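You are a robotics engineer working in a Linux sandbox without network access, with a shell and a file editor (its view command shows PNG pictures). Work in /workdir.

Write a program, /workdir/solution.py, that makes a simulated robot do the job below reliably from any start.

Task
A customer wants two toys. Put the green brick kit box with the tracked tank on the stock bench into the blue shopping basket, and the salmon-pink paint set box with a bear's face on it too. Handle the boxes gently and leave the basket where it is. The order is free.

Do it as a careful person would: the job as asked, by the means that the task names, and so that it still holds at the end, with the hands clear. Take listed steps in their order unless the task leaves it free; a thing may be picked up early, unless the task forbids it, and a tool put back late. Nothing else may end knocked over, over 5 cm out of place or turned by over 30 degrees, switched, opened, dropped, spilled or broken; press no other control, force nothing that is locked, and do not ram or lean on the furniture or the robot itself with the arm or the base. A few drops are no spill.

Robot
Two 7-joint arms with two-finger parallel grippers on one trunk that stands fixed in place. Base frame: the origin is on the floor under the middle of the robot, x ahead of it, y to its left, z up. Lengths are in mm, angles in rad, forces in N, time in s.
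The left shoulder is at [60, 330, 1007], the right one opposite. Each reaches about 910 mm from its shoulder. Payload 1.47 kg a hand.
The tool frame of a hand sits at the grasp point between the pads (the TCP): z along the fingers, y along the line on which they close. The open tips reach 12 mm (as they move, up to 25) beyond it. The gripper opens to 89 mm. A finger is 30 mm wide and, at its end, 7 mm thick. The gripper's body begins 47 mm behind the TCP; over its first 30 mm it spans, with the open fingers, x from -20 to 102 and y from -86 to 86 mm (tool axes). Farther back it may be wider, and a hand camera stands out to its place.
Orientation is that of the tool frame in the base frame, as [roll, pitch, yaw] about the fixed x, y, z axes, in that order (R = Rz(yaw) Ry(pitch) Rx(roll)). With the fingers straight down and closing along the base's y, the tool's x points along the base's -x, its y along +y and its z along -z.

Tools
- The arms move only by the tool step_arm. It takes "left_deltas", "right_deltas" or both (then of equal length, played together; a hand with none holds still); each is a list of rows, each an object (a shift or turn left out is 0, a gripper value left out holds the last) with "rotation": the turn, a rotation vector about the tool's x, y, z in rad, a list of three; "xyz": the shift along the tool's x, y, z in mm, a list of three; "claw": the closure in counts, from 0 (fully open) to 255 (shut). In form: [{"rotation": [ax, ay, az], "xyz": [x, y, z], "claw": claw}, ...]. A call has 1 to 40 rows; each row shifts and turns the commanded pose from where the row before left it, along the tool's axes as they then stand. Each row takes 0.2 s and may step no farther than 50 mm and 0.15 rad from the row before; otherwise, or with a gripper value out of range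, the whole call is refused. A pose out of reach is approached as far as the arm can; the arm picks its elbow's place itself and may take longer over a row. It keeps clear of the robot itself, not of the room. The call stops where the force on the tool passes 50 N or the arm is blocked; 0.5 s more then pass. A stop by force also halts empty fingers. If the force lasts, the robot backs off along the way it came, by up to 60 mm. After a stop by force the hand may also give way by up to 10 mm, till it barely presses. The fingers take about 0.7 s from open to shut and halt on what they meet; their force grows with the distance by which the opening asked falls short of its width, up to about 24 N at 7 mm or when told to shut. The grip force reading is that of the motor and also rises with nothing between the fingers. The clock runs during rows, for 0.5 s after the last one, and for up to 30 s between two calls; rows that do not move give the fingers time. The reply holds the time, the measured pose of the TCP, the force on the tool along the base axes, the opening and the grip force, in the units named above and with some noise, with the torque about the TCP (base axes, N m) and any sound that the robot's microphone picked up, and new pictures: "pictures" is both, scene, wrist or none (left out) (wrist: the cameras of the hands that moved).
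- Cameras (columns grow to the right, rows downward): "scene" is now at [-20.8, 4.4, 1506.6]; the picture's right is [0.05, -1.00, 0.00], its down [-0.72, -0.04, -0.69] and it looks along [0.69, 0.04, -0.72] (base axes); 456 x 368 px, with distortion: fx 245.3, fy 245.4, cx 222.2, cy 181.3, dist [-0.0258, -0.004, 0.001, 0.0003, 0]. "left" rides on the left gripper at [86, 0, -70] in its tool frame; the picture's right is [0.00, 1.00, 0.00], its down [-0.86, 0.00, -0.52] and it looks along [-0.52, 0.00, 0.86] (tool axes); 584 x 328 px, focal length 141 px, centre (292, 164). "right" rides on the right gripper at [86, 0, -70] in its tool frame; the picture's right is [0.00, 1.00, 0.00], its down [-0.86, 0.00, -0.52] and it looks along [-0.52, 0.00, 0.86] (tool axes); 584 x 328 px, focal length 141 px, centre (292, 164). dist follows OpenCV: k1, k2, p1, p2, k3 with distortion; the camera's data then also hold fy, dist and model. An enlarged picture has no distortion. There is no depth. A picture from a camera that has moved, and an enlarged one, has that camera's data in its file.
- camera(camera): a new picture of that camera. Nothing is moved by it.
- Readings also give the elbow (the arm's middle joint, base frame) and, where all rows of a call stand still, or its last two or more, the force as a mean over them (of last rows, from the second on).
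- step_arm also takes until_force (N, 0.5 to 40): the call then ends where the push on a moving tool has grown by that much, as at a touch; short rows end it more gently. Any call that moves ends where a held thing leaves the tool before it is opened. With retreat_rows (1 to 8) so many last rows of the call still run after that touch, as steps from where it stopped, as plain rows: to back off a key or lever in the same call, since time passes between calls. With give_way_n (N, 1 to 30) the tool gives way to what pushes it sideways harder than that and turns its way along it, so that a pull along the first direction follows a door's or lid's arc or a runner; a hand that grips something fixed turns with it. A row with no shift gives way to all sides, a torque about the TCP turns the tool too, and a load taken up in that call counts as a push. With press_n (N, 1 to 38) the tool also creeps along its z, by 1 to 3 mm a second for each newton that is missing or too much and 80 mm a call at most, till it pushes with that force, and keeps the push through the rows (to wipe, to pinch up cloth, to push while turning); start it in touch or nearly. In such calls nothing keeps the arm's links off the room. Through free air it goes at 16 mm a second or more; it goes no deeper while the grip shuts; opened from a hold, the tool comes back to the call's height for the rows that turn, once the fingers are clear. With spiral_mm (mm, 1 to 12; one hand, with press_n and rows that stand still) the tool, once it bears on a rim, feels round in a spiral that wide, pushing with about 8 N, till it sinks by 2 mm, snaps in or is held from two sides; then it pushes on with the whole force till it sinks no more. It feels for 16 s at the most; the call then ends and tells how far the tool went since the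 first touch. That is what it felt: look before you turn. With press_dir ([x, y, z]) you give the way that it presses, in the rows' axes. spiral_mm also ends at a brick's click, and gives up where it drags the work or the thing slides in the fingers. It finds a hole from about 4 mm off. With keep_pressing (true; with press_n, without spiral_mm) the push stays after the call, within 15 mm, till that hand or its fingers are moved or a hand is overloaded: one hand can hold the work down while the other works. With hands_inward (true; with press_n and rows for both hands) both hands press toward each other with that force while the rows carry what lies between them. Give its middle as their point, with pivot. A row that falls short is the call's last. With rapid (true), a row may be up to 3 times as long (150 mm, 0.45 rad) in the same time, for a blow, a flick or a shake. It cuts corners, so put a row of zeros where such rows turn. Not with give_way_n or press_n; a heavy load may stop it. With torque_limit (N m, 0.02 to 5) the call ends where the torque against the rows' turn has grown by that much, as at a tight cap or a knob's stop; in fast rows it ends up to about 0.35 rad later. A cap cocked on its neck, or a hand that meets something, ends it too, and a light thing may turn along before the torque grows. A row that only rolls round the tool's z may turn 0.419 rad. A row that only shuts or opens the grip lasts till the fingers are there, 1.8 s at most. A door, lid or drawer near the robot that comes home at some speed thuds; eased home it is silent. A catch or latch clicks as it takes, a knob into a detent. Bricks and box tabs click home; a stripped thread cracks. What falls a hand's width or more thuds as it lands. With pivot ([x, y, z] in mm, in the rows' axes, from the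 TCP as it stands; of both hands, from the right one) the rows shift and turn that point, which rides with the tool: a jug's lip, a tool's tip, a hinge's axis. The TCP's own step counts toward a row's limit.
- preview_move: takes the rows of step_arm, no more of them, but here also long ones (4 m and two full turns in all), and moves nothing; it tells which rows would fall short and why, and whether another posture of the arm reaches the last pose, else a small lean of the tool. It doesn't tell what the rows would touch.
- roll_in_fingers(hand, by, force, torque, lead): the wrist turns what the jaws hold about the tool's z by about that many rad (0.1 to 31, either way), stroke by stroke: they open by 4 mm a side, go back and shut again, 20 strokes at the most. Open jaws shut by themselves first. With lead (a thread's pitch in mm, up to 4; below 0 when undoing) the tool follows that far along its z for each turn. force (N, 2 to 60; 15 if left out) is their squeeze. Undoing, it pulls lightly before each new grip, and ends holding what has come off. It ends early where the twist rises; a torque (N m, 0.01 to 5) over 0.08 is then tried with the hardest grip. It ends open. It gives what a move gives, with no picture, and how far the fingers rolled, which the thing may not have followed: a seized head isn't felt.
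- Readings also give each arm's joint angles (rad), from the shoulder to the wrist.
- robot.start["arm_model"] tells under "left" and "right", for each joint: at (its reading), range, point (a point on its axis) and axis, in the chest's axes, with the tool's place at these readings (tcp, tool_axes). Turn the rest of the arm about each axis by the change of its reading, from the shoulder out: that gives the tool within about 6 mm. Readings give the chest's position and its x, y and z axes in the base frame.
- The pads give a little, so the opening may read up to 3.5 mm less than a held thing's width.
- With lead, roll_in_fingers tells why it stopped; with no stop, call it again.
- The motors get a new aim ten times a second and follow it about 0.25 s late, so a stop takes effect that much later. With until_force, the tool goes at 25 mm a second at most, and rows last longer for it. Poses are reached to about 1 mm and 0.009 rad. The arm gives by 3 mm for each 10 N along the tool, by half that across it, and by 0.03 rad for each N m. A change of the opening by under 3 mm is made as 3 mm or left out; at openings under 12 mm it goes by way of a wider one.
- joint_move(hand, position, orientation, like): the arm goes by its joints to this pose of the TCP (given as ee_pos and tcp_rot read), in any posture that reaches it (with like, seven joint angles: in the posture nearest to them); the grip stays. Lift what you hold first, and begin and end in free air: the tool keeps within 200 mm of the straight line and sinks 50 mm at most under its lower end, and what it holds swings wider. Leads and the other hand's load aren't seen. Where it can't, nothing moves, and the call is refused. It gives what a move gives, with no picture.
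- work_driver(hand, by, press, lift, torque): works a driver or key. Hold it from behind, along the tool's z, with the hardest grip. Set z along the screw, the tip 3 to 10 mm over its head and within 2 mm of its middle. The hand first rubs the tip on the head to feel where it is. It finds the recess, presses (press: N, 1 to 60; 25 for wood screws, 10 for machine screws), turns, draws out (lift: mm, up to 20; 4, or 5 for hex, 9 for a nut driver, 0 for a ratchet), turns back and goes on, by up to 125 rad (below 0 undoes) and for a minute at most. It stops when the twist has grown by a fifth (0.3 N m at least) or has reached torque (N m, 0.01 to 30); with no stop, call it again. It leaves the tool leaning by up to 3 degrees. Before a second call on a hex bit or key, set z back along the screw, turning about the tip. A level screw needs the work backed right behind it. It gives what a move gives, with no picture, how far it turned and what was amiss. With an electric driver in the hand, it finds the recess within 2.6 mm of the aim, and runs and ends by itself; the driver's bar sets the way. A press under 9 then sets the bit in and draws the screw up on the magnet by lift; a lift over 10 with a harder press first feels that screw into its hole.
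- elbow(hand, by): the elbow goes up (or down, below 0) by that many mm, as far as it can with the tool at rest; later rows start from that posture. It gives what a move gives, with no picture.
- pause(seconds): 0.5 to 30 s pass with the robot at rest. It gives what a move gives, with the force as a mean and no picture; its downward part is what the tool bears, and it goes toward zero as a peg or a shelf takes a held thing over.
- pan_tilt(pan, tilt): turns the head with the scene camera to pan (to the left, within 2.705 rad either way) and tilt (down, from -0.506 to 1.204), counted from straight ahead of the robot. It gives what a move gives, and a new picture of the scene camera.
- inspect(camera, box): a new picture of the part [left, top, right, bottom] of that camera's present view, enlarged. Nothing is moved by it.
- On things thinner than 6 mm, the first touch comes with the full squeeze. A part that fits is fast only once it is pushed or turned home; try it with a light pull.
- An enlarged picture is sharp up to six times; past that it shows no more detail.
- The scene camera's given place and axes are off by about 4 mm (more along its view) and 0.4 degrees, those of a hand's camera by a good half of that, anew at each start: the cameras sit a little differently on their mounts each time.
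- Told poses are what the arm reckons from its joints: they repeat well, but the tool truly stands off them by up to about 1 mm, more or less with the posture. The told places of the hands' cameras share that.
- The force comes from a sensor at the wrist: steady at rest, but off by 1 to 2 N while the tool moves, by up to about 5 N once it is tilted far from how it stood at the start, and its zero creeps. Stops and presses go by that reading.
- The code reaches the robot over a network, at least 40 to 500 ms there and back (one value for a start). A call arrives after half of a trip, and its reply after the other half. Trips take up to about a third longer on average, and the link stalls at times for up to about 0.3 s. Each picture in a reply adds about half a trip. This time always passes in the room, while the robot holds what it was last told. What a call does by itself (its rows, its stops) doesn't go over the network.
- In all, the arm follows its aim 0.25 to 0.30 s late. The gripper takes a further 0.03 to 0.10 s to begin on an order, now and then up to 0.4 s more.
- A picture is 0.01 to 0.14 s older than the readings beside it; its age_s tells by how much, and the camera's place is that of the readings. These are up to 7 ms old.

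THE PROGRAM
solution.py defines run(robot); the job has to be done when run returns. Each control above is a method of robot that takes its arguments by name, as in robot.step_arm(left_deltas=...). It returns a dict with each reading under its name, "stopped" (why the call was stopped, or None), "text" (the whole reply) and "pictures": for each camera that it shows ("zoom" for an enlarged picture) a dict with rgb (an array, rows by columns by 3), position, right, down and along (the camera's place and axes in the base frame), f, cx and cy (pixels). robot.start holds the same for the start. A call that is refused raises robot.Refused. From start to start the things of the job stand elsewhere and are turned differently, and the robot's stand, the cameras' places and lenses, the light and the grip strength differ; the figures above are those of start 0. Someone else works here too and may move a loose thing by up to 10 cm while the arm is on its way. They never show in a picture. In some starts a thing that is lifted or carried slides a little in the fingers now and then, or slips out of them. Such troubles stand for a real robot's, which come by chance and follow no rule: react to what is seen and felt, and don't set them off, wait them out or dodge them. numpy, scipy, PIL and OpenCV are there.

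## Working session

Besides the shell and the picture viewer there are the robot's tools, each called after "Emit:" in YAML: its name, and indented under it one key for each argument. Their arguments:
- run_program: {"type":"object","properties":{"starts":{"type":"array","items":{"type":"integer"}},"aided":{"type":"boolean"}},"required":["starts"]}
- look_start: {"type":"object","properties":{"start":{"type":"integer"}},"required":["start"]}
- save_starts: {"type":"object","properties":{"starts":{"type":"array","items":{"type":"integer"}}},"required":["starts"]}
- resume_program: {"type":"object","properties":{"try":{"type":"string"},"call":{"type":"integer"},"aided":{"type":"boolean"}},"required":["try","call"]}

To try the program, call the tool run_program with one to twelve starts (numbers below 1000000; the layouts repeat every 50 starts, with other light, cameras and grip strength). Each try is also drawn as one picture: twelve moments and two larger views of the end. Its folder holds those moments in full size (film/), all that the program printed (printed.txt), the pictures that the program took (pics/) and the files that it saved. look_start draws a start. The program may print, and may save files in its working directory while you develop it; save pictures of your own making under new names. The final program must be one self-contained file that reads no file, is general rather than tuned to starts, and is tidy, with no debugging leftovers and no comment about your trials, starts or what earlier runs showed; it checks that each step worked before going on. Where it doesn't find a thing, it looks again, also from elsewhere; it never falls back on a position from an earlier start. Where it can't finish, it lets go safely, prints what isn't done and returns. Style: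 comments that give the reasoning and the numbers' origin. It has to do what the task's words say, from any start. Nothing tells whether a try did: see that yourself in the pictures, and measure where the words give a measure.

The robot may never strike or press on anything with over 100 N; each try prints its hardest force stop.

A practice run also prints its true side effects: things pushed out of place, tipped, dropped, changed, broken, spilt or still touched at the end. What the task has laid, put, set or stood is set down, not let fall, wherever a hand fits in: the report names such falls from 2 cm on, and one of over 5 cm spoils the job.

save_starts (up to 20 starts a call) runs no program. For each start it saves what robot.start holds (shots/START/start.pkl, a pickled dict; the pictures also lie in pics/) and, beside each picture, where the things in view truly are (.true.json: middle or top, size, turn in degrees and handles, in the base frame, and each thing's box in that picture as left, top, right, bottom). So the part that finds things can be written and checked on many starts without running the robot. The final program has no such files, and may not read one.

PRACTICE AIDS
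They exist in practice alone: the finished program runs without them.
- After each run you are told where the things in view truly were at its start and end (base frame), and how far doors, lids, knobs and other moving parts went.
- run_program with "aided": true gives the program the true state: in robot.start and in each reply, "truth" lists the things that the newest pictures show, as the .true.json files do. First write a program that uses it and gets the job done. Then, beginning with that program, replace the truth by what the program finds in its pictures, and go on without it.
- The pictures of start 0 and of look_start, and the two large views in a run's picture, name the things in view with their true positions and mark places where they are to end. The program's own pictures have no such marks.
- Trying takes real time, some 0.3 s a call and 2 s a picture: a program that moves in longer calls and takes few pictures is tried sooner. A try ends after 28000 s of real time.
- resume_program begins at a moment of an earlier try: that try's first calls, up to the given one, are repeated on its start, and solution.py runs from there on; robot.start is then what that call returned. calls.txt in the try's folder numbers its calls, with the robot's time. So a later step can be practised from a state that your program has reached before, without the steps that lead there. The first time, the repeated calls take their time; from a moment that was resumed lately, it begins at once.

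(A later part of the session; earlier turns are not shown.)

```bash
cd /workdir; ls; ls dev; wc -l dev/p_*.py; cp -r dev /tmp/dev_v7; cat dev/p_job.py
```

```text
dev
pics
runs
shots
solution.py
start0
base.py
col.py
colstat.py
ed.py
layouts.pkl
lg.sh
logs.py
mk.sh
mont.py
p_aided.py
p_debug.py
p_geom.py
p_job.py
p_plan.py
p_raise.py
p_see.py
pr.sh
rec.sh
rect.py
summ.sh
t_agree.py
t_all.py
t_bask.py
t_cover.py
t_edge.py
t_end.py
t_fall.py
t_falls.py
t_falls2.py
t_hand.py
t_handle.py
t_held.py
t_hover.py
t_pics.py
t_plan.py
t_prof.py
t_raise.py
t_see.py
t_show.py
t_srv.py
t_tilt.py
t_turn.py
x_drag.py
x_drop.py
x_few.py
x_fric.py
x_lay.py
x_lay2.py
x_moved.py
x_off.py
x_pinch.py
x_prev.py
x_side.py
  169 dev/p_aided.py
   62 dev/p_debug.py
  176 dev/p_geom.py
  455 dev/p_job.py
  275 dev/p_plan.py
  182 dev/p_raise.py
  297 dev/p_see.py
 1616 total


# ---------------------------------------------------------------------------
# Moving
# ---------------------------------------------------------------------------
PAD_CORNERS = np.array([[-15., 0., 18.], [15., 0., 18.]])      # in the tool frame, at a box's width
CLEAR_Z = RIM_Z + 90.       # with the TCP this high, the whole hand passes over everything
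PARK_JOINTS = [-.6, -.6, 0, 1.9, 0, 1.4, -.6]       # elbow up, all joints far from their stops


class Trouble(Exception):
    """A step didn't work; the bench has to be looked over anew."""


class Impasse(Trouble):
    """There is no step to take, unless a new look shows things differently."""


def rows_through(start, path, step, swing):
    """step_arm's rows for straight moves through the poses of a path."""
    rows, at = [], start
    for goal in path:
        rotvec = Rotation.from_matrix(at.R.T @ goal.R).as_rotvec()
        count = int(max(np.linalg.norm(goal.p - at.p) / step, np.linalg.norm(rotvec) / swing)) + 1
        for k in range(count):
            axes = at.R @ turn(rotvec * k / count)
            rows.append({"xyz": ((goal.p - at.p) @ axes / count).tolist(), "rotation": (rotvec / count).tolist()})
        at = goal
    return rows


def glide(start, goal, hand, count=6):
    """Tool poses from start to goal that turn the way round on which the last joint has no stop."""
    def split(tool):
        back = -tool.R[:, 2]
        lean = np.cross(UP, back) / np.sinc(np.arccos(np.clip(back[2], -1, 1)) / np.pi)
        level = Pose(tool.p, turn(-lean) @ tool.R)
        outward = np.arctan2(*(tool.p - SHOULDER[hand])[1::-1])
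        return np.concatenate([tool.p, lean, [outward + wrap(level.yaw - outward)]])

    x = np.linspace(split(start), split(goal), count + 1)[1:]
    return Pose(x[:, :3], turn(x[:, 3:6]) @ yawed(x[:, 6]) @ FLIP)


def viewpoint(target, hand):
    """A pose from which the hand's camera looks down on a place, as steeply as the reach allows."""
    toward = (target - SHOULDER[hand]) * [1, 1, 0]
    # The camera sits 86 ahead of the TCP and looks 31 degrees back from the fingers.
    tool = Pose(np.append(target[:2], RIM_Z + 200), pointing(np.arctan2(toward[1], toward[0]), .7))
    return drawn_in(tool.shifted(-50 * unit(toward)), hand)


class Body:
    """The robot, with its latest readings."""

    def __init__(self, robot):
        self.robot, self.now = robot, robot.start
        # At the start all three cameras see the bare bench.
        self.wood = {name: View(picture).wood for name, picture in robot.start["pictures"].items()}

    def tool(self, hand):
        R = Rotation.from_euler("xyz", self.now[hand + "_tcp_rot"]).as_matrix()
        return Pose(np.array(self.now[hand + "_ee_pos"], float), R)

    def look(self, camera):
        return View(self.robot.camera(camera=camera)["pictures"][camera], self.wood.get(camera))

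    def look_with_head(self, pan=0., tilt=.75):
        self.now = self.robot.pan_tilt(pan=pan, tilt=tilt)
        return View(self.now["pictures"]["scene"], self.wood.get("scene"))

    def look_from_above(self, place, hand=None):
        hand = hand or nearer_hand(place)
        self.park(OTHER_HAND[hand])
        self.travel(hand, viewpoint(place, hand))
        return self.look(hand)

    def move(self, hand, path, step=40., swing=.12, **options):
        """Follows the path; tells whether the tool got to its end."""
        for rows in batches(rows_through(self.tool(hand), path, step, swing), 40):
            self.now = self.robot.step_arm(**{hand + "_deltas": rows}, **options)
            if self.now["stopped"]:
                return False
        return np.linalg.norm(self.tool(hand).p - path[-1].p) < 6

    def reaches(self, hand, path):
        """Whether the arm could follow the path; nothing moves."""
        rows = rows_through(self.tool(hand), path, 1000., np.pi)
        return "fall short" not in self.robot.preview_move(**{hand + "_deltas": rows})["text"]

    def fingers(self, hand, opening):
        claw = round(255 * max(1 - opening / FULL_OPENING, 0))
        self.now = self.robot.step_arm(**{hand + "_deltas": [{"claw": claw}]})

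    def load(self, hand):
        return -self.now[hand + "_wrist_force"][2]

    def grips(self, hand, box):
        return abs(self.now[hand + "_grip_width"] - box.size[1]) < 6

    def travel(self, hand, goal):
        """Takes the empty hand to a pose, over the top of everything; open, for shut fingers block its camera."""
        if self.now[hand + "_grip_width"] < FULL_OPENING - 3:
            self.fingers(hand, FULL_OPENING)
        start = self.tool(hand)
        rise = max(CLEAR_Z - goal.p[2], 0) * UP
        over = drawn_in(goal.shifted(rise), hand)
        return self.move(hand, [drawn_in(pose, hand) for pose in glide(start, over, hand)] + [goal])

    def withdraw(self, hand):
        """Takes the fingers off whatever is between them, the way they came, and up."""
        start = self.tool(hand)
        if start.p[2] < CLEAR_Z - 10:
            off = drawn_in(backed_off(start, 60.), hand)
            self.move(hand, [off], step=15.)
            self.move(hand, [drawn_in(off.shifted(max(CLEAR_Z - off.p[2], 0) * UP), hand)])

    def park(self, hand):
        """Takes the hand out to the side, where the head sees past it."""
        goal = Pose(np.array([330., np.copysign(520., SHOULDER[hand][1]), 1270.]), pointing(0., .4))
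        if np.linalg.norm(self.tool(hand).p - goal.p) < 10:
            return
        self.withdraw(hand)
        if self.tool(hand).p[2] < CLEAR_Z + 60:
            self.travel(hand, goal)
        try:
            self.now = self.robot.joint_move(hand=hand, position=goal.p.tolist(), like=PARK_JOINTS,
                                             orientation=Rotation.from_matrix(goal.R).as_euler("xyz").tolist())
        except self.robot.Refused:
            self.travel(hand, goal)

    def park_both(self):
        for hand in SHOULDER:
            self.park(hand)


# ---------------------------------------------------------------------------
# The job
# ---------------------------------------------------------------------------
TOYS = (BRICK_KIT, PAINT_SET)       # the long box first: it has the fewer places in the basket
ROUNDS = 16                         # steps with one toy before it is given up
LOOKOUTS = np.array([[x, y, BENCH_Z] for y in (-350., 350.) for x in (400., 800.)])


def apart(box, other):
    """How far a box's corners are from those of the other; a half turn makes no difference."""
    return np.linalg.norm(box.corners[:, None] - other.corners, axis=-1).min(1).max()


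class Job:
    def __init__(self, robot):
        self.body = Body(robot)
        self.basket = None
        self.boxes = {}
        self.rounds_left = dict.fromkeys(TOYS, ROUNDS)

    def run(self):
        """Looks, takes one step with the next toy, and looks again, till both are seen in the basket."""
        while True:
            self.survey()
            toy = self.next_toy()
            if toy is None:
                break
            self.rounds_left[toy] -= 1
            try:
                self.advance(toy)
            except Trouble as trouble:
                print("Looking again:", trouble)
                if isinstance(trouble, Impasse):
                    self.rounds_left[toy] -= ROUNDS // 3
        self.body.park_both()
        for toy in self.missing():
            print(f"Not done: the {toy.name} is not in the basket.")

    def advance(self, toy):
        if toy not in self.boxes:
            raise Impasse(f"the {toy.name if self.basket else 'basket'} isn't in sight")
        if not self.boxes[toy].stands:
            self.stand_up(toy)
        elif self.boxes[toy].size[2] != toy.size[2]:
            self.turn_upright(toy)
        else:
            self.deliver(toy)

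    def next_toy(self):
        return next((toy for toy in self.missing() if self.rounds_left[toy] > 0), None)

    def missing(self):
        return [toy for toy in TOYS if toy not in self.boxes or not self.basket.holds(self.boxes[toy])]

    def others(self, toy):
        return [box for box in self.boxes.values() if box.toy is not toy]

    def survey(self):
        """Finds the basket and the boxes anew: with the head, then from above the basket and the next box."""
        body = self.body
        hand = "right" if self.next_toy() is BRICK_KIT else "left"
        self.boxes = {}
        for pan in (0., .5, -.5):
            body.park_both()
            views = [body.look_with_head(pan)]
            self.basket = find_basket(views[0])
            if self.basket:
                views.append(body.look_from_above(self.basket.pose.p, hand))
                self.basket = find_basket(views[1])
            if self.basket:
                break
        else:
            return
        self.find(TOYS, views)
        toy = self.next_toy()
        if toy in self.boxes:
            self.find([toy], views + [body.look_from_above(self.boxes[toy].middle)])
        if toy and toy not in self.boxes:
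            self.find([toy], views + [body.look_from_above(place) for place in LOOKOUTS])

    def find(self, toys, views):
        found = {**self.boxes, **{toy: find_box(views, toy, self.basket) for toy in toys}}
        self.boxes = {toy: box for toy, box in found.items() if box}

    def surroundings(self, box):
        """What work on the bench has to mind: the tall things, the bench's edge and the flat things."""
        # From over the bench, so that the cupboard's wooden front isn't taken for its top.
        view = self.body.look_from_above(np.array([430., box.middle[1], BENCH_Z]))
        return [replace(self.basket, solid=True)] + self.others(box.toy), *bench_around(view, box)

    def turn_upright(self, toy):
        """Turns a box back that stands on the wrong side; without room for that, it goes in as it is."""
        box = self.boxes[toy]
        hand = nearer_hand(box.middle)
        paths = quarter_turns(box, hand, *self.surroundings(box))
        if paths:
            self.swing(hand, box, paths)
        else:
            self.deliver(toy)

    def stand_up(self, toy):
        """One step toward standing a fallen box up: a push toward the bench's edge, or raising it there."""
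        box = self.boxes[toy]
        if abs(box.pose.R[2, 1]) < np.cos(.14):
            raise Impasse(f"the {toy.name} rests on something that a push would drag along")
        slab = as_slab(box)
        obstacles, edge, clutter = self.surroundings(box)
        raising = {hand: raising_costs(slab.size, slab.pose, hand, edge) for hand in SHOULDER}
        pushing = {hand: best_push(slab, hand, obstacles, edge, clutter) for hand in SHOULDER}
        hand = min(SHOULDER, key=lambda hand: min(raising[hand], pushing[hand][1]))
        path, cost = pushing[hand]
        self.body.park(OTHER_HAND[hand])
        if raising[hand] < cost:
            box, path = swing_up(slab, hand, obstacles)
            self.swing(hand, box, [path])
        elif path is not None:
            self.push(hand, path)
        else:
            raise Impasse(f"the {toy.name} lies where it can't be stood up")

    def push(self, hand, path):
        body = self.body
        if not body.travel(hand, path[0]):
            raise Trouble("the hand didn't get over the fallen box")
        body.fingers(hand, PUSH_OPENING)
        if not body.move(hand, [path[2]], until_force=4):
            # The fingers reach 30 down the box's side, so they can also push from just above a flat thing.
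            early = body.tool(hand).p[2] - path.p[2, 2]
            if early > 15:
                raise Impasse("the fingers don't get down behind the fallen box")
            path = path.shifted((early + 5) * UP)
            body.move(hand, [path[2]])
        slid = body.move(hand, list(path[3:-2]), until_force=8)      # a box slides at 2 N
        body.move(hand, [body.tool(hand).shifted(path.p[-1] - path.p[-3])], until_force=8)
        if not slid:
            raise Trouble("the fallen box doesn't slide")

    def swing(self, hand, box, paths):
        """Grips a fallen box, takes it along the first of the paths that the arm can follow, and sets it down."""
        body = self.body
        for path in paths:
            aside = path[0].shifted(-65 * path.R[0, :, 2])
            above = drawn_in(aside.shifted(max(RIM_Z + 30 - aside.p[2], 0) * UP), hand)
            if body.travel(hand, above) and body.reaches(hand, [aside, *path]):
                break
            body.park(hand)
        else:
            raise Impasse("the hand doesn't reach the fallen box")
        if not body.move(hand, [aside, path[0]], until_force=4):
            raise Impasse("the fingers don't get round the fallen box")
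        body.fingers(hand, 0.)
        # The stop allows for the box's weight and for the 5 N by which a tilted wrist's reading may be off.
        gently = {"step": 15., "swing": .06, "until_force": 15}
        raised = body.grips(hand, box) and body.move(hand, list(path[1:]), **gently)
        if raised:
            body.move(hand, [path[-1].shifted(-35 * UP)], until_force=6)
        elif body.grips(hand, box):
            behind = np.linalg.norm(path.place(PAD_CORNERS) - body.tool(hand).place(PAD_CORNERS), axis=(1, 2)).argmin()
            body.move(hand, list(path[:max(behind, 1)][::-1]), **gently)
        body.fingers(hand, FULL_OPENING)
        if not raised:
            raise Trouble("the fallen box didn't come up")

    def deliver(self, toy):
        plan = self.approach(toy)
        pick = plan.pick
        carry = Carry(self.body, pick, replace(self.boxes[toy], pose=pick.pose), self.basket)
        try:
            carry.lift()
            carry.cross(plan.pose, plan.shape)
            self.check_basket(pick.hand)
            carry.set_down(plan.pose, plan.shape)
        except Trouble:
            carry.put_back()
            raise
        self.boxes[toy] = replace(carry.box, pose=plan.pose)

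    def approach(self, toy):
        """Brings the open fingers astride the box; returns the plan for it."""
        body = self.body
        for _ in range(4):
            box = self.boxes[toy]
            plan = best_plan(box, self.basket, self.others(toy))
            if plan is None:
                raise Impasse(f"the {toy.name} can't be brought into the basket from where it is")
            hand, grip = plan.pick.hand, plan.pick.pose @ plan.pick.hold
            body.park(OTHER_HAND[hand])
            if not body.travel(hand, drawn_in(backed_off(grip, 110.), hand)):
                raise Trouble("the hand didn't get over the box")
            # From here the hand's camera tells the box's place to about 3 mm.
            views = [body.look(hand)]
            seen, _ = refit_box(views, box, self.basket, 25., .2)
            if agreement(views, seen, self.basket) < IN_SIGHT:
                raise Trouble(f"the {toy.name} is no longer where it was")
            self.boxes[toy] = seen
            if apart(seen, box) < 5:
                break
        else:
            raise Trouble(f"the {toy.name} doesn't stay in one place")
        if abs(wrap(2 * (plan.pick.pose.yaw - box.pose.yaw))) < .1:
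            body.fingers(hand, box.size[1] + PICK_GAP)
        if not (body.move(hand, [drawn_in(backed_off(grip, 65.), hand)]) and body.move(hand, [grip], until_force=4)):
            raise Trouble("the fingers met something on their way down")
        views = [body.look(hand)]
        if agreement(views, box, self.basket) < IN_SIGHT:
            raise Trouble(f"the {toy.name} is not between the fingers")
        return plan

    def check_basket(self, hand):
        points = np.concatenate([handle_points(self.body.look(camera)) for camera in ("scene", hand)])
        _, here = fit_handles(points, self.basket.pose, 10., .03)
        _, elsewhere = fit_handles(points, self.basket.pose, 110., .6)
        if elsewhere > 1.2 * here:
            raise Trouble("the basket has been moved")


class Carry:
    """One box on its way in one hand."""

    def __init__(self, body, pick, box, basket):
        self.body, self.pick, self.hand, self.basket = body, pick, pick.hand, basket
        self.box, self.hold = box, pick.hold
        self.first_sight = None
        self.has_crossed = False

    def held(self):
        return replace(self.box, pose=self.body.tool(self.hand) @ self.hold.inverse())

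    def column(self, spot, shape):
        return column(self.box.size, spot[None], SHAPES[[shape]], self.hand)[0, 0]

    def stations_below(self, way):
        return 1 + np.searchsorted(way.p[1:-1, 2], self.held().pose.p[2])

    def follow(self, poses, **options):
        """Takes the box through these poses; tells whether it got to the last."""
        arrived = self.body.move(self.hand, list(poses @ self.hold), **options)
        if not self.body.grips(self.hand, self.box):
            raise Trouble(f"the {self.box.toy.name} slipped out")
        return arrived

    def check_grip(self):
        """Sees how the box has slid in the fingers since they shut on it; under 6 mm is the fit's own noise."""
        tool = self.body.tool(self.hand)
        seen = refit_held(self.body.look(self.hand), self.held(), tool, self.basket)
        sight = seen.pose.inverse() @ tool
        if self.first_sight is None:
            self.first_sight = sight
        hold = sight @ self.first_sight.inverse() @ self.pick.hold
        if apart(replace(seen, pose=tool @ hold.inverse()), self.held()) > 6:
            self.hold = hold

    def lift(self):
        """Grips the box, feels its weight 15 mm up, and takes it to the top of its column."""
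        body, hand, toy = self.body, self.hand, self.box.toy
        unloaded = body.load(hand)
        body.fingers(hand, 0.)
        if not body.grips(hand, self.box):
            body.fingers(hand, FULL_OPENING)
            raise Trouble(f"the fingers missed the {toy.name}")
        self.check_grip()
        way = self.column(self.pick.pose, self.pick.shape)
        self.follow(way[:1].shifted(15 * UP), step=8.)
        # The reading may be 1 N off, so a third of the weight tells.
        if body.load(hand) - unloaded < toy.weight / 3 or not self.follow(way[1:], step=25.):
            raise Trouble(f"the {toy.name} didn't come up")
        self.check_grip()
        # The pads begin 25 or more down the box. With under 15 left, one more slide would lose it.
        if self.box.size[2] - self.hold.place(PAD_CORNERS)[:, 2].min() < 15:
            raise Trouble(f"the {toy.name} has slid to the fingers' ends")

    def cross(self, spot, shape):
        """Takes the box to the top of a spot's column, with its lowest corner above the rim."""
        self.has_crossed = True
        top = self.column(spot, shape)[-1]
        poses = glide(self.body.tool(self.hand), top @ self.hold, self.hand) @ self.hold.inverse()
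        if not self.follow(resting(self.box.size, poses.p, CARRY_Z, poses.R), step=30., swing=.08):
            raise Trouble(f"the {self.box.toy.name} didn't get over its place")
        self.check_grip()

    def set_down(self, spot, shape):
        """Lowers the box till it is felt to stand, and lets go; if it doesn't stand, it goes up again."""
        way = self.column(spot, shape)[np.r_[0, :len(STATIONS)]]
        way.p[0, 2] -= 40       # a station under the floor, so that it is the touch that ends the move
        early = np.inf
        for _ in range(3):
            self.follow(way[:self.stations_below(way)][::-1], until_force=5)
            before, early = early, self.held().corners[:, 2].min() - spot.p[2]
            # An early touch may be one of the sloping wall; from there another push goes on down.
            if early < 8 or early > before - 3:
                break
        # A box that has slid on the way down stands early, by 35 mm at the most: the pads' depth.
        if not self.body.now["stopped"] or early > 35:
            self.follow(way[self.stations_below(way):], step=25.)
            raise Trouble(f"the {self.box.toy.name} didn't come to stand")
        self.let_go()

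    def let_go(self):
        self.body.fingers(self.hand, self.box.size[1] + RELEASE_GAP)
        self.body.withdraw(self.hand)

    def put_back(self):
        """After trouble: a box that is still held goes back to where it stood, or else straight down."""
        body, hand = self.body, self.hand
        try:
            if body.grips(hand, self.box):
                if self.has_crossed:
                    self.cross(self.pick.pose, self.pick.shape)
                self.set_down(self.pick.pose, self.pick.shape)
        except Trouble:
            if body.grips(hand, self.box):
                height = self.held().corners[:, 2].min() - BENCH_Z
                body.move(hand, [body.tool(hand).shifted(-(height + 40) * UP)], until_force=5)
                self.let_go()
        body.withdraw(hand)


def run(robot):
    Job(robot).run()
```

```bash
cd /workdir; cat dev/p_geom.py dev/p_raise.py
```

```text
"""Puts the brick kit box and the paint set box into the shopping basket.

The program looks, takes one step, and looks again, until it sees both boxes in the
basket. A step either carries a standing box there or helps a fallen one up, so a box
that was moved or has slipped out is dealt with wherever it is found next.
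"""
from collections import namedtuple
from dataclasses import dataclass, replace
from functools import reduce

import cv2
import numpy as np
from scipy.optimize import differential_evolution
from scipy.spatial.transform import Rotation

# ---------------------------------------------------------------------------
# The room and the robot (mm, rad, N)
# ---------------------------------------------------------------------------
UP = np.array([0., 0., 1.])
BENCH_Z = 800.                      # top of the stock bench

# The basket, measured in pictures taken from straight above it. Its walls
# taper, and its two yellow handles lie folded on the rim.
FLOOR_Z = BENCH_Z + 3.
FLOOR_HALF = np.array([175., 110.])
MOUTH_HALF = np.array([208., 138.])
CORNER_RADIUS = 25.
RIM_Z = BENCH_Z + 230.              # highest point: the handles' hinges
CARRY_Z = RIM_Z + 35.               # a carried box's lowest corner: room for it to slide a little

SHOULDER = {"left": np.array([60., 330., 1007.]), "right": np.array([60., -330., 1007.])}
OTHER_HAND = {"left": "right", "right": "left"}
# From the arm model: the wrist joint lies 247 behind the TCP and 76 beside the
# tool's axis; upper arm and forearm span 649, of which the arm uses about 640.
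WRIST_BACK, WRIST_ASIDE, ARM_SPAN = 247., 76., 636.
FULL_OPENING = 88.8

Toy = namedtuple("Toy", "name colour size weight")
BRICK_KIT = Toy("brick kit box", "green", (280., 60., 200.), 4.2)
PAINT_SET = Toy("paint set box", "salmon", (160., 53., 210.), 2.9)


def unit(v):
    return v / np.linalg.norm(v, axis=-1, keepdims=True)


def batches(items, size=100):
    """The items in slices, which keeps the arrays that grow from them small."""
    return [items[k:k + size] for k in range(0, len(items), size)]


def wrap(angle):
    return (angle + np.pi) % (2 * np.pi) - np.pi


def turn(rotvec):
    """Rotation matrices of rotation vectors, for any leading shape."""
    rotvec = np.asarray(rotvec, float)
    flat = Rotation.from_rotvec(rotvec.reshape(-1, 3)).as_matrix()
    return flat.reshape(rotvec.shape[:-1] + (3, 3))


def yawed(yaw):
    return turn(np.asarray(yaw)[..., None] * UP)


FLAT = turn([np.pi / 2, 0., 0.])    # lays an upright box on its broad side
FLIP = np.diag([1., -1., -1.])      # the tool's axes with the fingers down and the camera ahead


@dataclass
class Pose:
    """A place and a turn; both may carry the same leading axes."""
    p: np.ndarray
    R: np.ndarray

    def __matmul__(self, other):
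        return Pose(self.p + (self.R @ other.p[..., None])[..., 0], self.R @ other.R)

    def __getitem__(self, index):
        return Pose(self.p[index], self.R[index])

    def __len__(self):
        return len(self.p)

    def inverse(self):
        back = np.swapaxes(self.R, -1, -2)
        return Pose(-(back @ self.p[..., None])[..., 0], back)

    def place(self, points):
        return self.p[..., None, :] + points @ np.swapaxes(self.R, -1, -2)

    def local(self, points):
        return (points.reshape(-1, 3) @ self.R - self.p @ self.R).reshape(points.shape)

    def shifted(self, by):
        return Pose(self.p + by, self.R)

    @property
    def yaw(self):
        return np.arctan2(self.R[..., 1, 0], self.R[..., 0, 0])


def upright(x, y, z, yaw):
    return Pose(np.stack(np.broadcast_arrays(x, y, z), -1).astype(float), yawed(yaw))


def pointing(yaw, tilt):
    """Tool axes with the camera toward yaw and the fingers tilted that way from straight down."""
    return yawed(yaw) @ turn(np.multiply.outer(tilt, [0., -1., 0.])) @ FLIP


def beyond_outline(points, half, radius=0.):
    """How far points lie outside a rectangle or a block with rounded corners; below 0 inside."""
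    beyond = [np.abs(points[..., k]) - (extent - radius) for k, extent in enumerate(half)]
    outside = np.sqrt(sum(np.maximum(part, 0) ** 2 for part in beyond))
    return outside + np.minimum(reduce(np.maximum, beyond), 0) - radius


@dataclass
class Box:
    """A toy's box. Its frame is in the middle of the face it rests on, with z up."""
    toy: Toy
    size: np.ndarray
    pose: Pose

    def distance(self, points):
        return beyond_outline(self.pose.local(points) - UP * self.size / 2, self.size / 2)

    @property
    def corners(self):
        return self.pose.place(box_points(self.size))

    @property
    def middle(self):
        return self.pose.p + self.pose.R[:, 2] * self.size[2] / 2

    @property
    def stands(self):
        return self.pose.R[2, 2] > np.cos(.2)       # from 0.25 rad on it would tip


@dataclass
class Basket:
    """The basket. Its frame is in the middle of its floor, with x along its length."""
    pose: Pose
    solid: bool = False     # for work beside it, where its inside is no free room

    def beyond_wall(self, points):
        """How far the points lie outside the inner wall at their own height."""
        local = self.pose.local(points)
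        half = [np.interp(local[..., 2], [0, RIM_Z - FLOOR_Z], ends) for ends in zip(FLOOR_HALF, MOUTH_HALF)]
        return beyond_outline(local, half, CORNER_RADIUS)

    def holds(self, box):
        """Whether the box is down in the basket, and doesn't lie on its rim."""
        return self.beyond_wall(box.middle) < 0 and box.middle[2] < RIM_Z - 20

    def distance(self, points):
        # Wall and handle together are 19 thick; the grips on the short ends stand out by 27 more.
        beyond = self.beyond_wall(points)
        thick = np.where(np.abs(self.pose.local(points)[..., 1]) < 65, 46., 19.)
        aside = beyond - thick if self.solid else np.maximum(-beyond, beyond - thick)
        return np.maximum(aside, points[..., 2] - RIM_Z)


def box_points(size, counts=(2, 2, 2)):
    """A grid of points through a box, in its frame; by default its corners."""
    grid = np.meshgrid(*(np.linspace(-.5, .5, n) for n in counts), indexing="ij")
    return (np.stack(grid, -1).reshape(-1, 3) + UP / 2) * size


def resting(size, xy, z, R):
    """Poses of a box turned by R, the middle of its foot over xy and its lowest corner at z."""
    lowest = (box_points(size) @ R[..., 2, :, None]).min((-1, -2))
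    return Pose(np.stack(np.broadcast_arrays(xy[..., 0], xy[..., 1], z - lowest), -1), R)


# ---------------------------------------------------------------------------
# Planning for a box that has fallen flat
#
# Lying, it is too wide for the gripper. So the open fingers push it along the
# bench until its outer front corner juts over the edge. There the hand takes
# that corner from the side and swings the box up.
# ---------------------------------------------------------------------------
CORNER_INSET = np.array([18., 20.])     # from the corner to the TCP: the pads lie wholly on the box
# The hand at the edge is turned so far toward the bench that its body stays in front of
# it, and dips so far that its camera stays above it.
SIDE_YAW, SIDE_DIP = .17, .12
PUSHER = np.array([-15., 0., -10.])     # in the tool frame: where the fingers' flanks meet a box's top edge
PUSH_OPENING = 60.                      # wide enough to steer the box, narrow enough to pass by the basket
PUSH_HALF = PUSH_OPENING / 2 + 11       # to a finger's outside, with 4 to spare
# Stances: the hand may tilt, and stand aside from the push, which acts anywhere between the two fingers.
PUSH_TILTS, PUSH_ASIDE = np.repeat(np.radians([0, 20, 35, 50]), 3), np.tile([0., -24., 24.], 4)
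# The fingers come down 20 behind the box, push it through its stations, and go straight up.
PUSH_DETOUR = np.array([[20, 20, 20] + [0] * 7, [0] * 10, [200, 100] + [0] * 6 + [100, 200]])
EFFORT_LIMIT = 45.                      # dearer plans would shove other goods about


def as_slab(box):
    """A lying box as a low upright one, whose x and y lie along the bench."""
    return Box(box.toy, box.size[[0, 2, 1]], upright(*box.middle[:2], BENCH_Z, box.pose.yaw))


def corner_grips(size, poses, hand):
    """For poses of a slab: how far it is turned outward, its sides ahead and across, and where to grip it."""
    side = np.sign(SHOULDER[hand][1])
    quarters = np.round(poses.yaw / (np.pi / 2)).astype(int)
    yaw = poses.yaw - quarters * np.pi / 2
    sides = np.stack([size[quarters % 2], size[1 - quarters % 2]], -1)
    corner = (sides / 2 - CORNER_INSET) * [-1, side]
    place = poses.p + (yawed(yaw)[..., :2] @ corner[..., None])[..., 0] + size[2] / 2 * UP
    return side * yaw, sides, Pose(place, yawed(side * SIDE_YAW) @ turn([side * (SIDE_DIP - np.pi / 2), 0, 0]) @ FLIP)


def fold_cost(tool, hand):
    """Folded to less than 228 with the hand down at the bench, the arm meets its own mount."""
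    return .5 * gap_cost((arm_span(tool, hand) - 220) / 2)


def raising_costs(size, poses, hand, edge):
    """What it costs to raise a slab from these poses."""
    outward, sides, tool = corner_grips(size, poses, hand)
    # The lower finger's linkage, 22 to each side, has to pass in front of the edge, while the
    # box's middle stays well behind it.
    cost = gap_cost(2 * (edge - 22 - tool.p[..., 0])) + gap_cost(poses.p[..., 0] - edge - 22) + fold_cost(tool, hand)
    # A box that stands lower than 190 would take the hand down between the wall and the other box.
    cost += 20 * (sides[..., 1] < 190)
    # Turned outward by more than 0.5 rad, the box would be in the way of the hand's camera.
    return cost + gap_cost(100 * (.54 - outward)) / 2 + gap_cost(100 * (outward + .4)) / 2


def swing_up(slab, hand, obstacles):
    """The box as it will stand, and the tool's poses from the lying box up to there."""
    outward, (length, height), grip = corner_grips(slab.size, slab.pose, hand)
    side, size = np.sign(SHOULDER[hand][1]), np.array([length, slab.size[2], height])
    hold = Pose(np.array([CORNER_INSET[0] - length / 2, 0, height - CORNER_INSET[1]]), pointing(0., SIDE_YAW - outward))
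    # On its way up the box also slides back onto the bench, as far as there is room.
    ends = upright(slab.pose.p[0] + np.array([70., 35., 0.]), slab.pose.p[1], BENCH_Z, np.full(3, side * outward))
    end = ends[np.argmax(np.minimum(clearance(ends.place(box_points(size, (5, 2, 4))), obstacles), 30))]
    share = np.linspace(0, 1, 9)[:, None]
    R = end.R @ turn((1 - share) * [side * (SIDE_DIP - np.pi / 2), 0, 0])
    poses = on_bench(size, slab.pose.p + share ** 2 * (end.p - slab.pose.p), R)
    # It hovers by as much as the grip may be shallower than meant.
    return Box(slab.toy, size, end), stacked([grip, *poses.shifted((4 + 14 * np.sin(share * np.pi / 2)) * UP) @ hold])


def pushes(size, lengths):
    """Pushes that a slab follows: its poses on the way, the fingers' places on it for each stance, and the effort."""
    face, drift, lever, length = (grid.ravel() for grid in np.meshgrid(
        np.arange(4), [-.3, -.15, 0, .15, .3], np.linspace(-1, 1, 7), lengths))
    depth, breadth = size[face % 2] / 2, size[1 - face % 2] / 2
    # The push may point 0.3 rad off square without slipping. It turns the slab by its
    # lever about the middle, against the friction at the ends.
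    room = breadth - PUSH_HALF      # both fingers have to be on the face
    offset = lever * room
    swing = (offset - depth * np.tan(drift)) / depth ** 2 * length
    swings = swing[:, None] * STATIONS
    chords = length[:, None] * STATIONS * np.sinc(swings / 2 / np.pi)
    heading = (face * np.pi / 2 + drift)[:, None] + swings / 2
    ways = upright(-chords * np.cos(heading), -chords * np.sin(heading), 0., swings)
    across = np.clip(offset + PUSH_ASIDE[:, None], -room, room).T
    faces = upright(0., 0., np.full(len(face), size[2]), face * np.pi / 2)
    fingers = faces[:, None] @ upright(depth[:, None], across, 0., 0 * across)
    efforts = 5 + length / 100 + 3 * np.abs(drift) + 2 * np.abs(swing)
    gentle = np.abs(swing) < .8
    return ways[gentle], fingers[gentle], efforts[gentle]


def push_costs(slab, ways, fingers, hand, obstacles, clutter):
    """The cost of each way of the slab in its best stance, and the tool's poses for it."""
    outline = box_points(slab.size, (5, 5, 2))
    gaps = clearance(ways.place(outline), obstacles)
    costs = .3 * gap_cost(gaps[:, 1:].min(1) + np.maximum(14 - gaps[:, 0], 0))
    # Small things on the bench are in the way by the area that the slab or the fingers would sweep.
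    swept = beyond_outline(ways[:, 1:].inverse().place(clutter), slab.size[:2] / 2 + 5) < 0
    costs += .5 * swept.any(1).sum(1)
    stations = ways[:, None, [0, 0, 0, 1, 2, 3, 4, 5, 5, 5]]
    contact = stations @ fingers[:, :, None] @ upright(*PUSH_DETOUR, np.zeros(10))
    under_fingers = beyond_outline(contact[:, :, 2].inverse().place(clutter) - [10, 0, 0], [25, PUSH_HALF]) < 0
    R = pointing(0., PUSH_TILTS)
    tool = contact @ Pose(-R @ PUSHER, R)[:, None]
    spheres = hand_spheres(PUSH_OPENING)
    gap = np.minimum(clearance(tool.place(spheres[:, :3]), obstacles, spheres[:, 3]),
                     clearance(forearm_points(tool, hand), obstacles, 55.))
    stances = (reach_cost(tool, hand) + .5 * gap_cost(gap) + twist_cost(tool.p, tool.yaw, hand)).max(-1)
    stances += .15 * under_fingers.sum(-1) + PUSH_TILTS + np.abs(PUSH_ASIDE) / 12
    return costs + stances.min(1), tool[np.arange(len(stances)), stances.argmin(1)]


def best_push(slab, hand, obstacles, edge, clutter):
    """The first of up to two pushes after which a slab can be raised, as the tool's poses, and the whole cost."""
    ways, fingers, efforts = pushes(slab.size, [15, 30, 50, 80, 120, 180, 260, 340])
    firsts = [(0., slab.pose, None)]
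    for chosen in batches(np.arange(len(ways)), 50):
        moved = slab.pose @ ways[chosen]
        costs, tools = push_costs(slab, moved, fingers[chosen], hand, obstacles, clutter)
        costs += efforts[chosen] + gap_cost(moved.p[:, -1, 0] - edge - 22)
        firsts += [(costs[k], moved[k, -1], tools[k]) for k in np.flatnonzero(np.isfinite(costs))]
    ways, fingers, efforts = pushes(slab.size, np.arange(10, 560, 8))
    best = None, EFFORT_LIMIT
    for cost, start, path in sorted(firsts, key=lambda first: first[0]):
        totals = cost + efforts + raising_costs(slab.size, start @ ways[:, -1], hand, edge)
        chosen = np.argsort(totals)[:min(60, (totals < best[1]).sum())]
        if len(chosen):
            costs, tools = push_costs(slab, start @ ways[chosen], fingers[chosen], hand, obstacles, clutter)
            costs += totals[chosen]
            if costs.min() < best[1]:
                best = tools[costs.argmin()] if path is None else path, costs.min()
    return best


# ---------------------------------------------------------------------------
# Planning for a box that has landed on another of its narrow sides
#
# The two boxes go in side by side only at about the same height; otherwise the
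# hand that sets the lower one down would meet the higher. So the hand gives the
# box a quarter turn, on its way to a free place on the bench.
# ---------------------------------------------------------------------------
# How much of the way and of the turn is done at each station: the turn begins where there is room.
WAY_DONE, TURN_DONE = np.minimum(np.arange(11) / 7, 1), np.maximum(np.arange(-4, 7) / 6, 0)
TURN_HOVER = 15.        # over the bench: more than the error of the grip, and no height to fall from


def turning_ways(box, edge):
    """Ways to places on the box's side of the bench, on which its near end swings up: the box's poses and its track."""
    x, y, swivel, flip = (grid.reshape(-1, 1) for grid in np.meshgrid(
        edge + np.arange(130, 450, 60), np.copysign(np.arange(150, 450, 50), box.middle[1]),
        np.linspace(-1.5, 1.5, 7), [0, np.pi]))
    xy = box.middle[:2] + WAY_DONE[:, None] * (np.stack([x, y], -1) - box.middle[:2])
    tracks = upright(xy[..., 0], xy[..., 1], BENCH_Z, box.pose.yaw + flip + swivel * WAY_DONE)
    R = tracks.R @ turn(np.outer(TURN_DONE, [0, np.pi / 2, 0]))
    return on_bench(box.size, xy, R).shifted(TURN_HOVER * UP), tracks


def quarter_turns(box, hand, obstacles, edge, clutter):
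    """The few cheapest turns, each with another hold, as the tool's poses from the grip on."""
    ways, tracks = turning_ways(box, edge)
    gaps = clearance(ways.place(box_points(box.size, (5, 2, 4))), obstacles)
    base = gap_cost(gaps[:, 1:].min(1) + np.maximum(14 - gaps[:, 0], 0)) + gap_cost(gaps[:, -1] / 2)
    swept = beyond_outline(tracks[:, 1:].inverse().place(clutter), [box.size.max() / 2 + 20, box.size[1]]) < 0
    base += .5 * swept.any(1).sum(1) + twist_cost(tracks.p, tracks.yaw, hand).max(1)
    base += np.linalg.norm(tracks.p[:, -1] - tracks.p[:, 0], axis=1) / 100
    ways, base = ways[base < EFFORT_LIMIT], base[base < EFFORT_LIMIT]
    # At the near top corner the hand may tilt further than elsewhere, and so ends nearer to upright.
    corner = np.array([CORNER_INSET[0] - box.size[0] / 2, 0, box.size[2] - CORNER_INSET[1]])
    holds = [Pose(corner, pointing(0., tilt)) for tilt in np.radians([30, 45, 60, 75, 90])]
    turns, spheres = [], hand_spheres(FULL_OPENING)
    for hold in holds + [depths[0] for depths in grips(box) if depths] if len(ways) else []:
        tools = ways @ hold
        points = tools.place(spheres[:, :3])
        gap = np.min([clearance(points, obstacles, spheres[:, 3]), (points[..., 2] - spheres[:, 3]).min(-1) - BENCH_Z,
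                      clearance(forearm_points(tools, hand), obstacles, 55.)], 0)
        costs = base + (reach_cost(tools, hand) + fold_cost(tools, hand) + .5 * gap_cost(gap)).max(1)
        path = tools[costs.argmin()]
        turns.append((costs.min() + grip_cost(box, hold) + 6 * abs(path.R[-1, 2, 0]), path))
    return [stacked([path[0].shifted(-TURN_HOVER * UP), *path])
            for cost, path in sorted(turns, key=lambda choice: choice[0])[:8] if cost < EFFORT_LIMIT]
```

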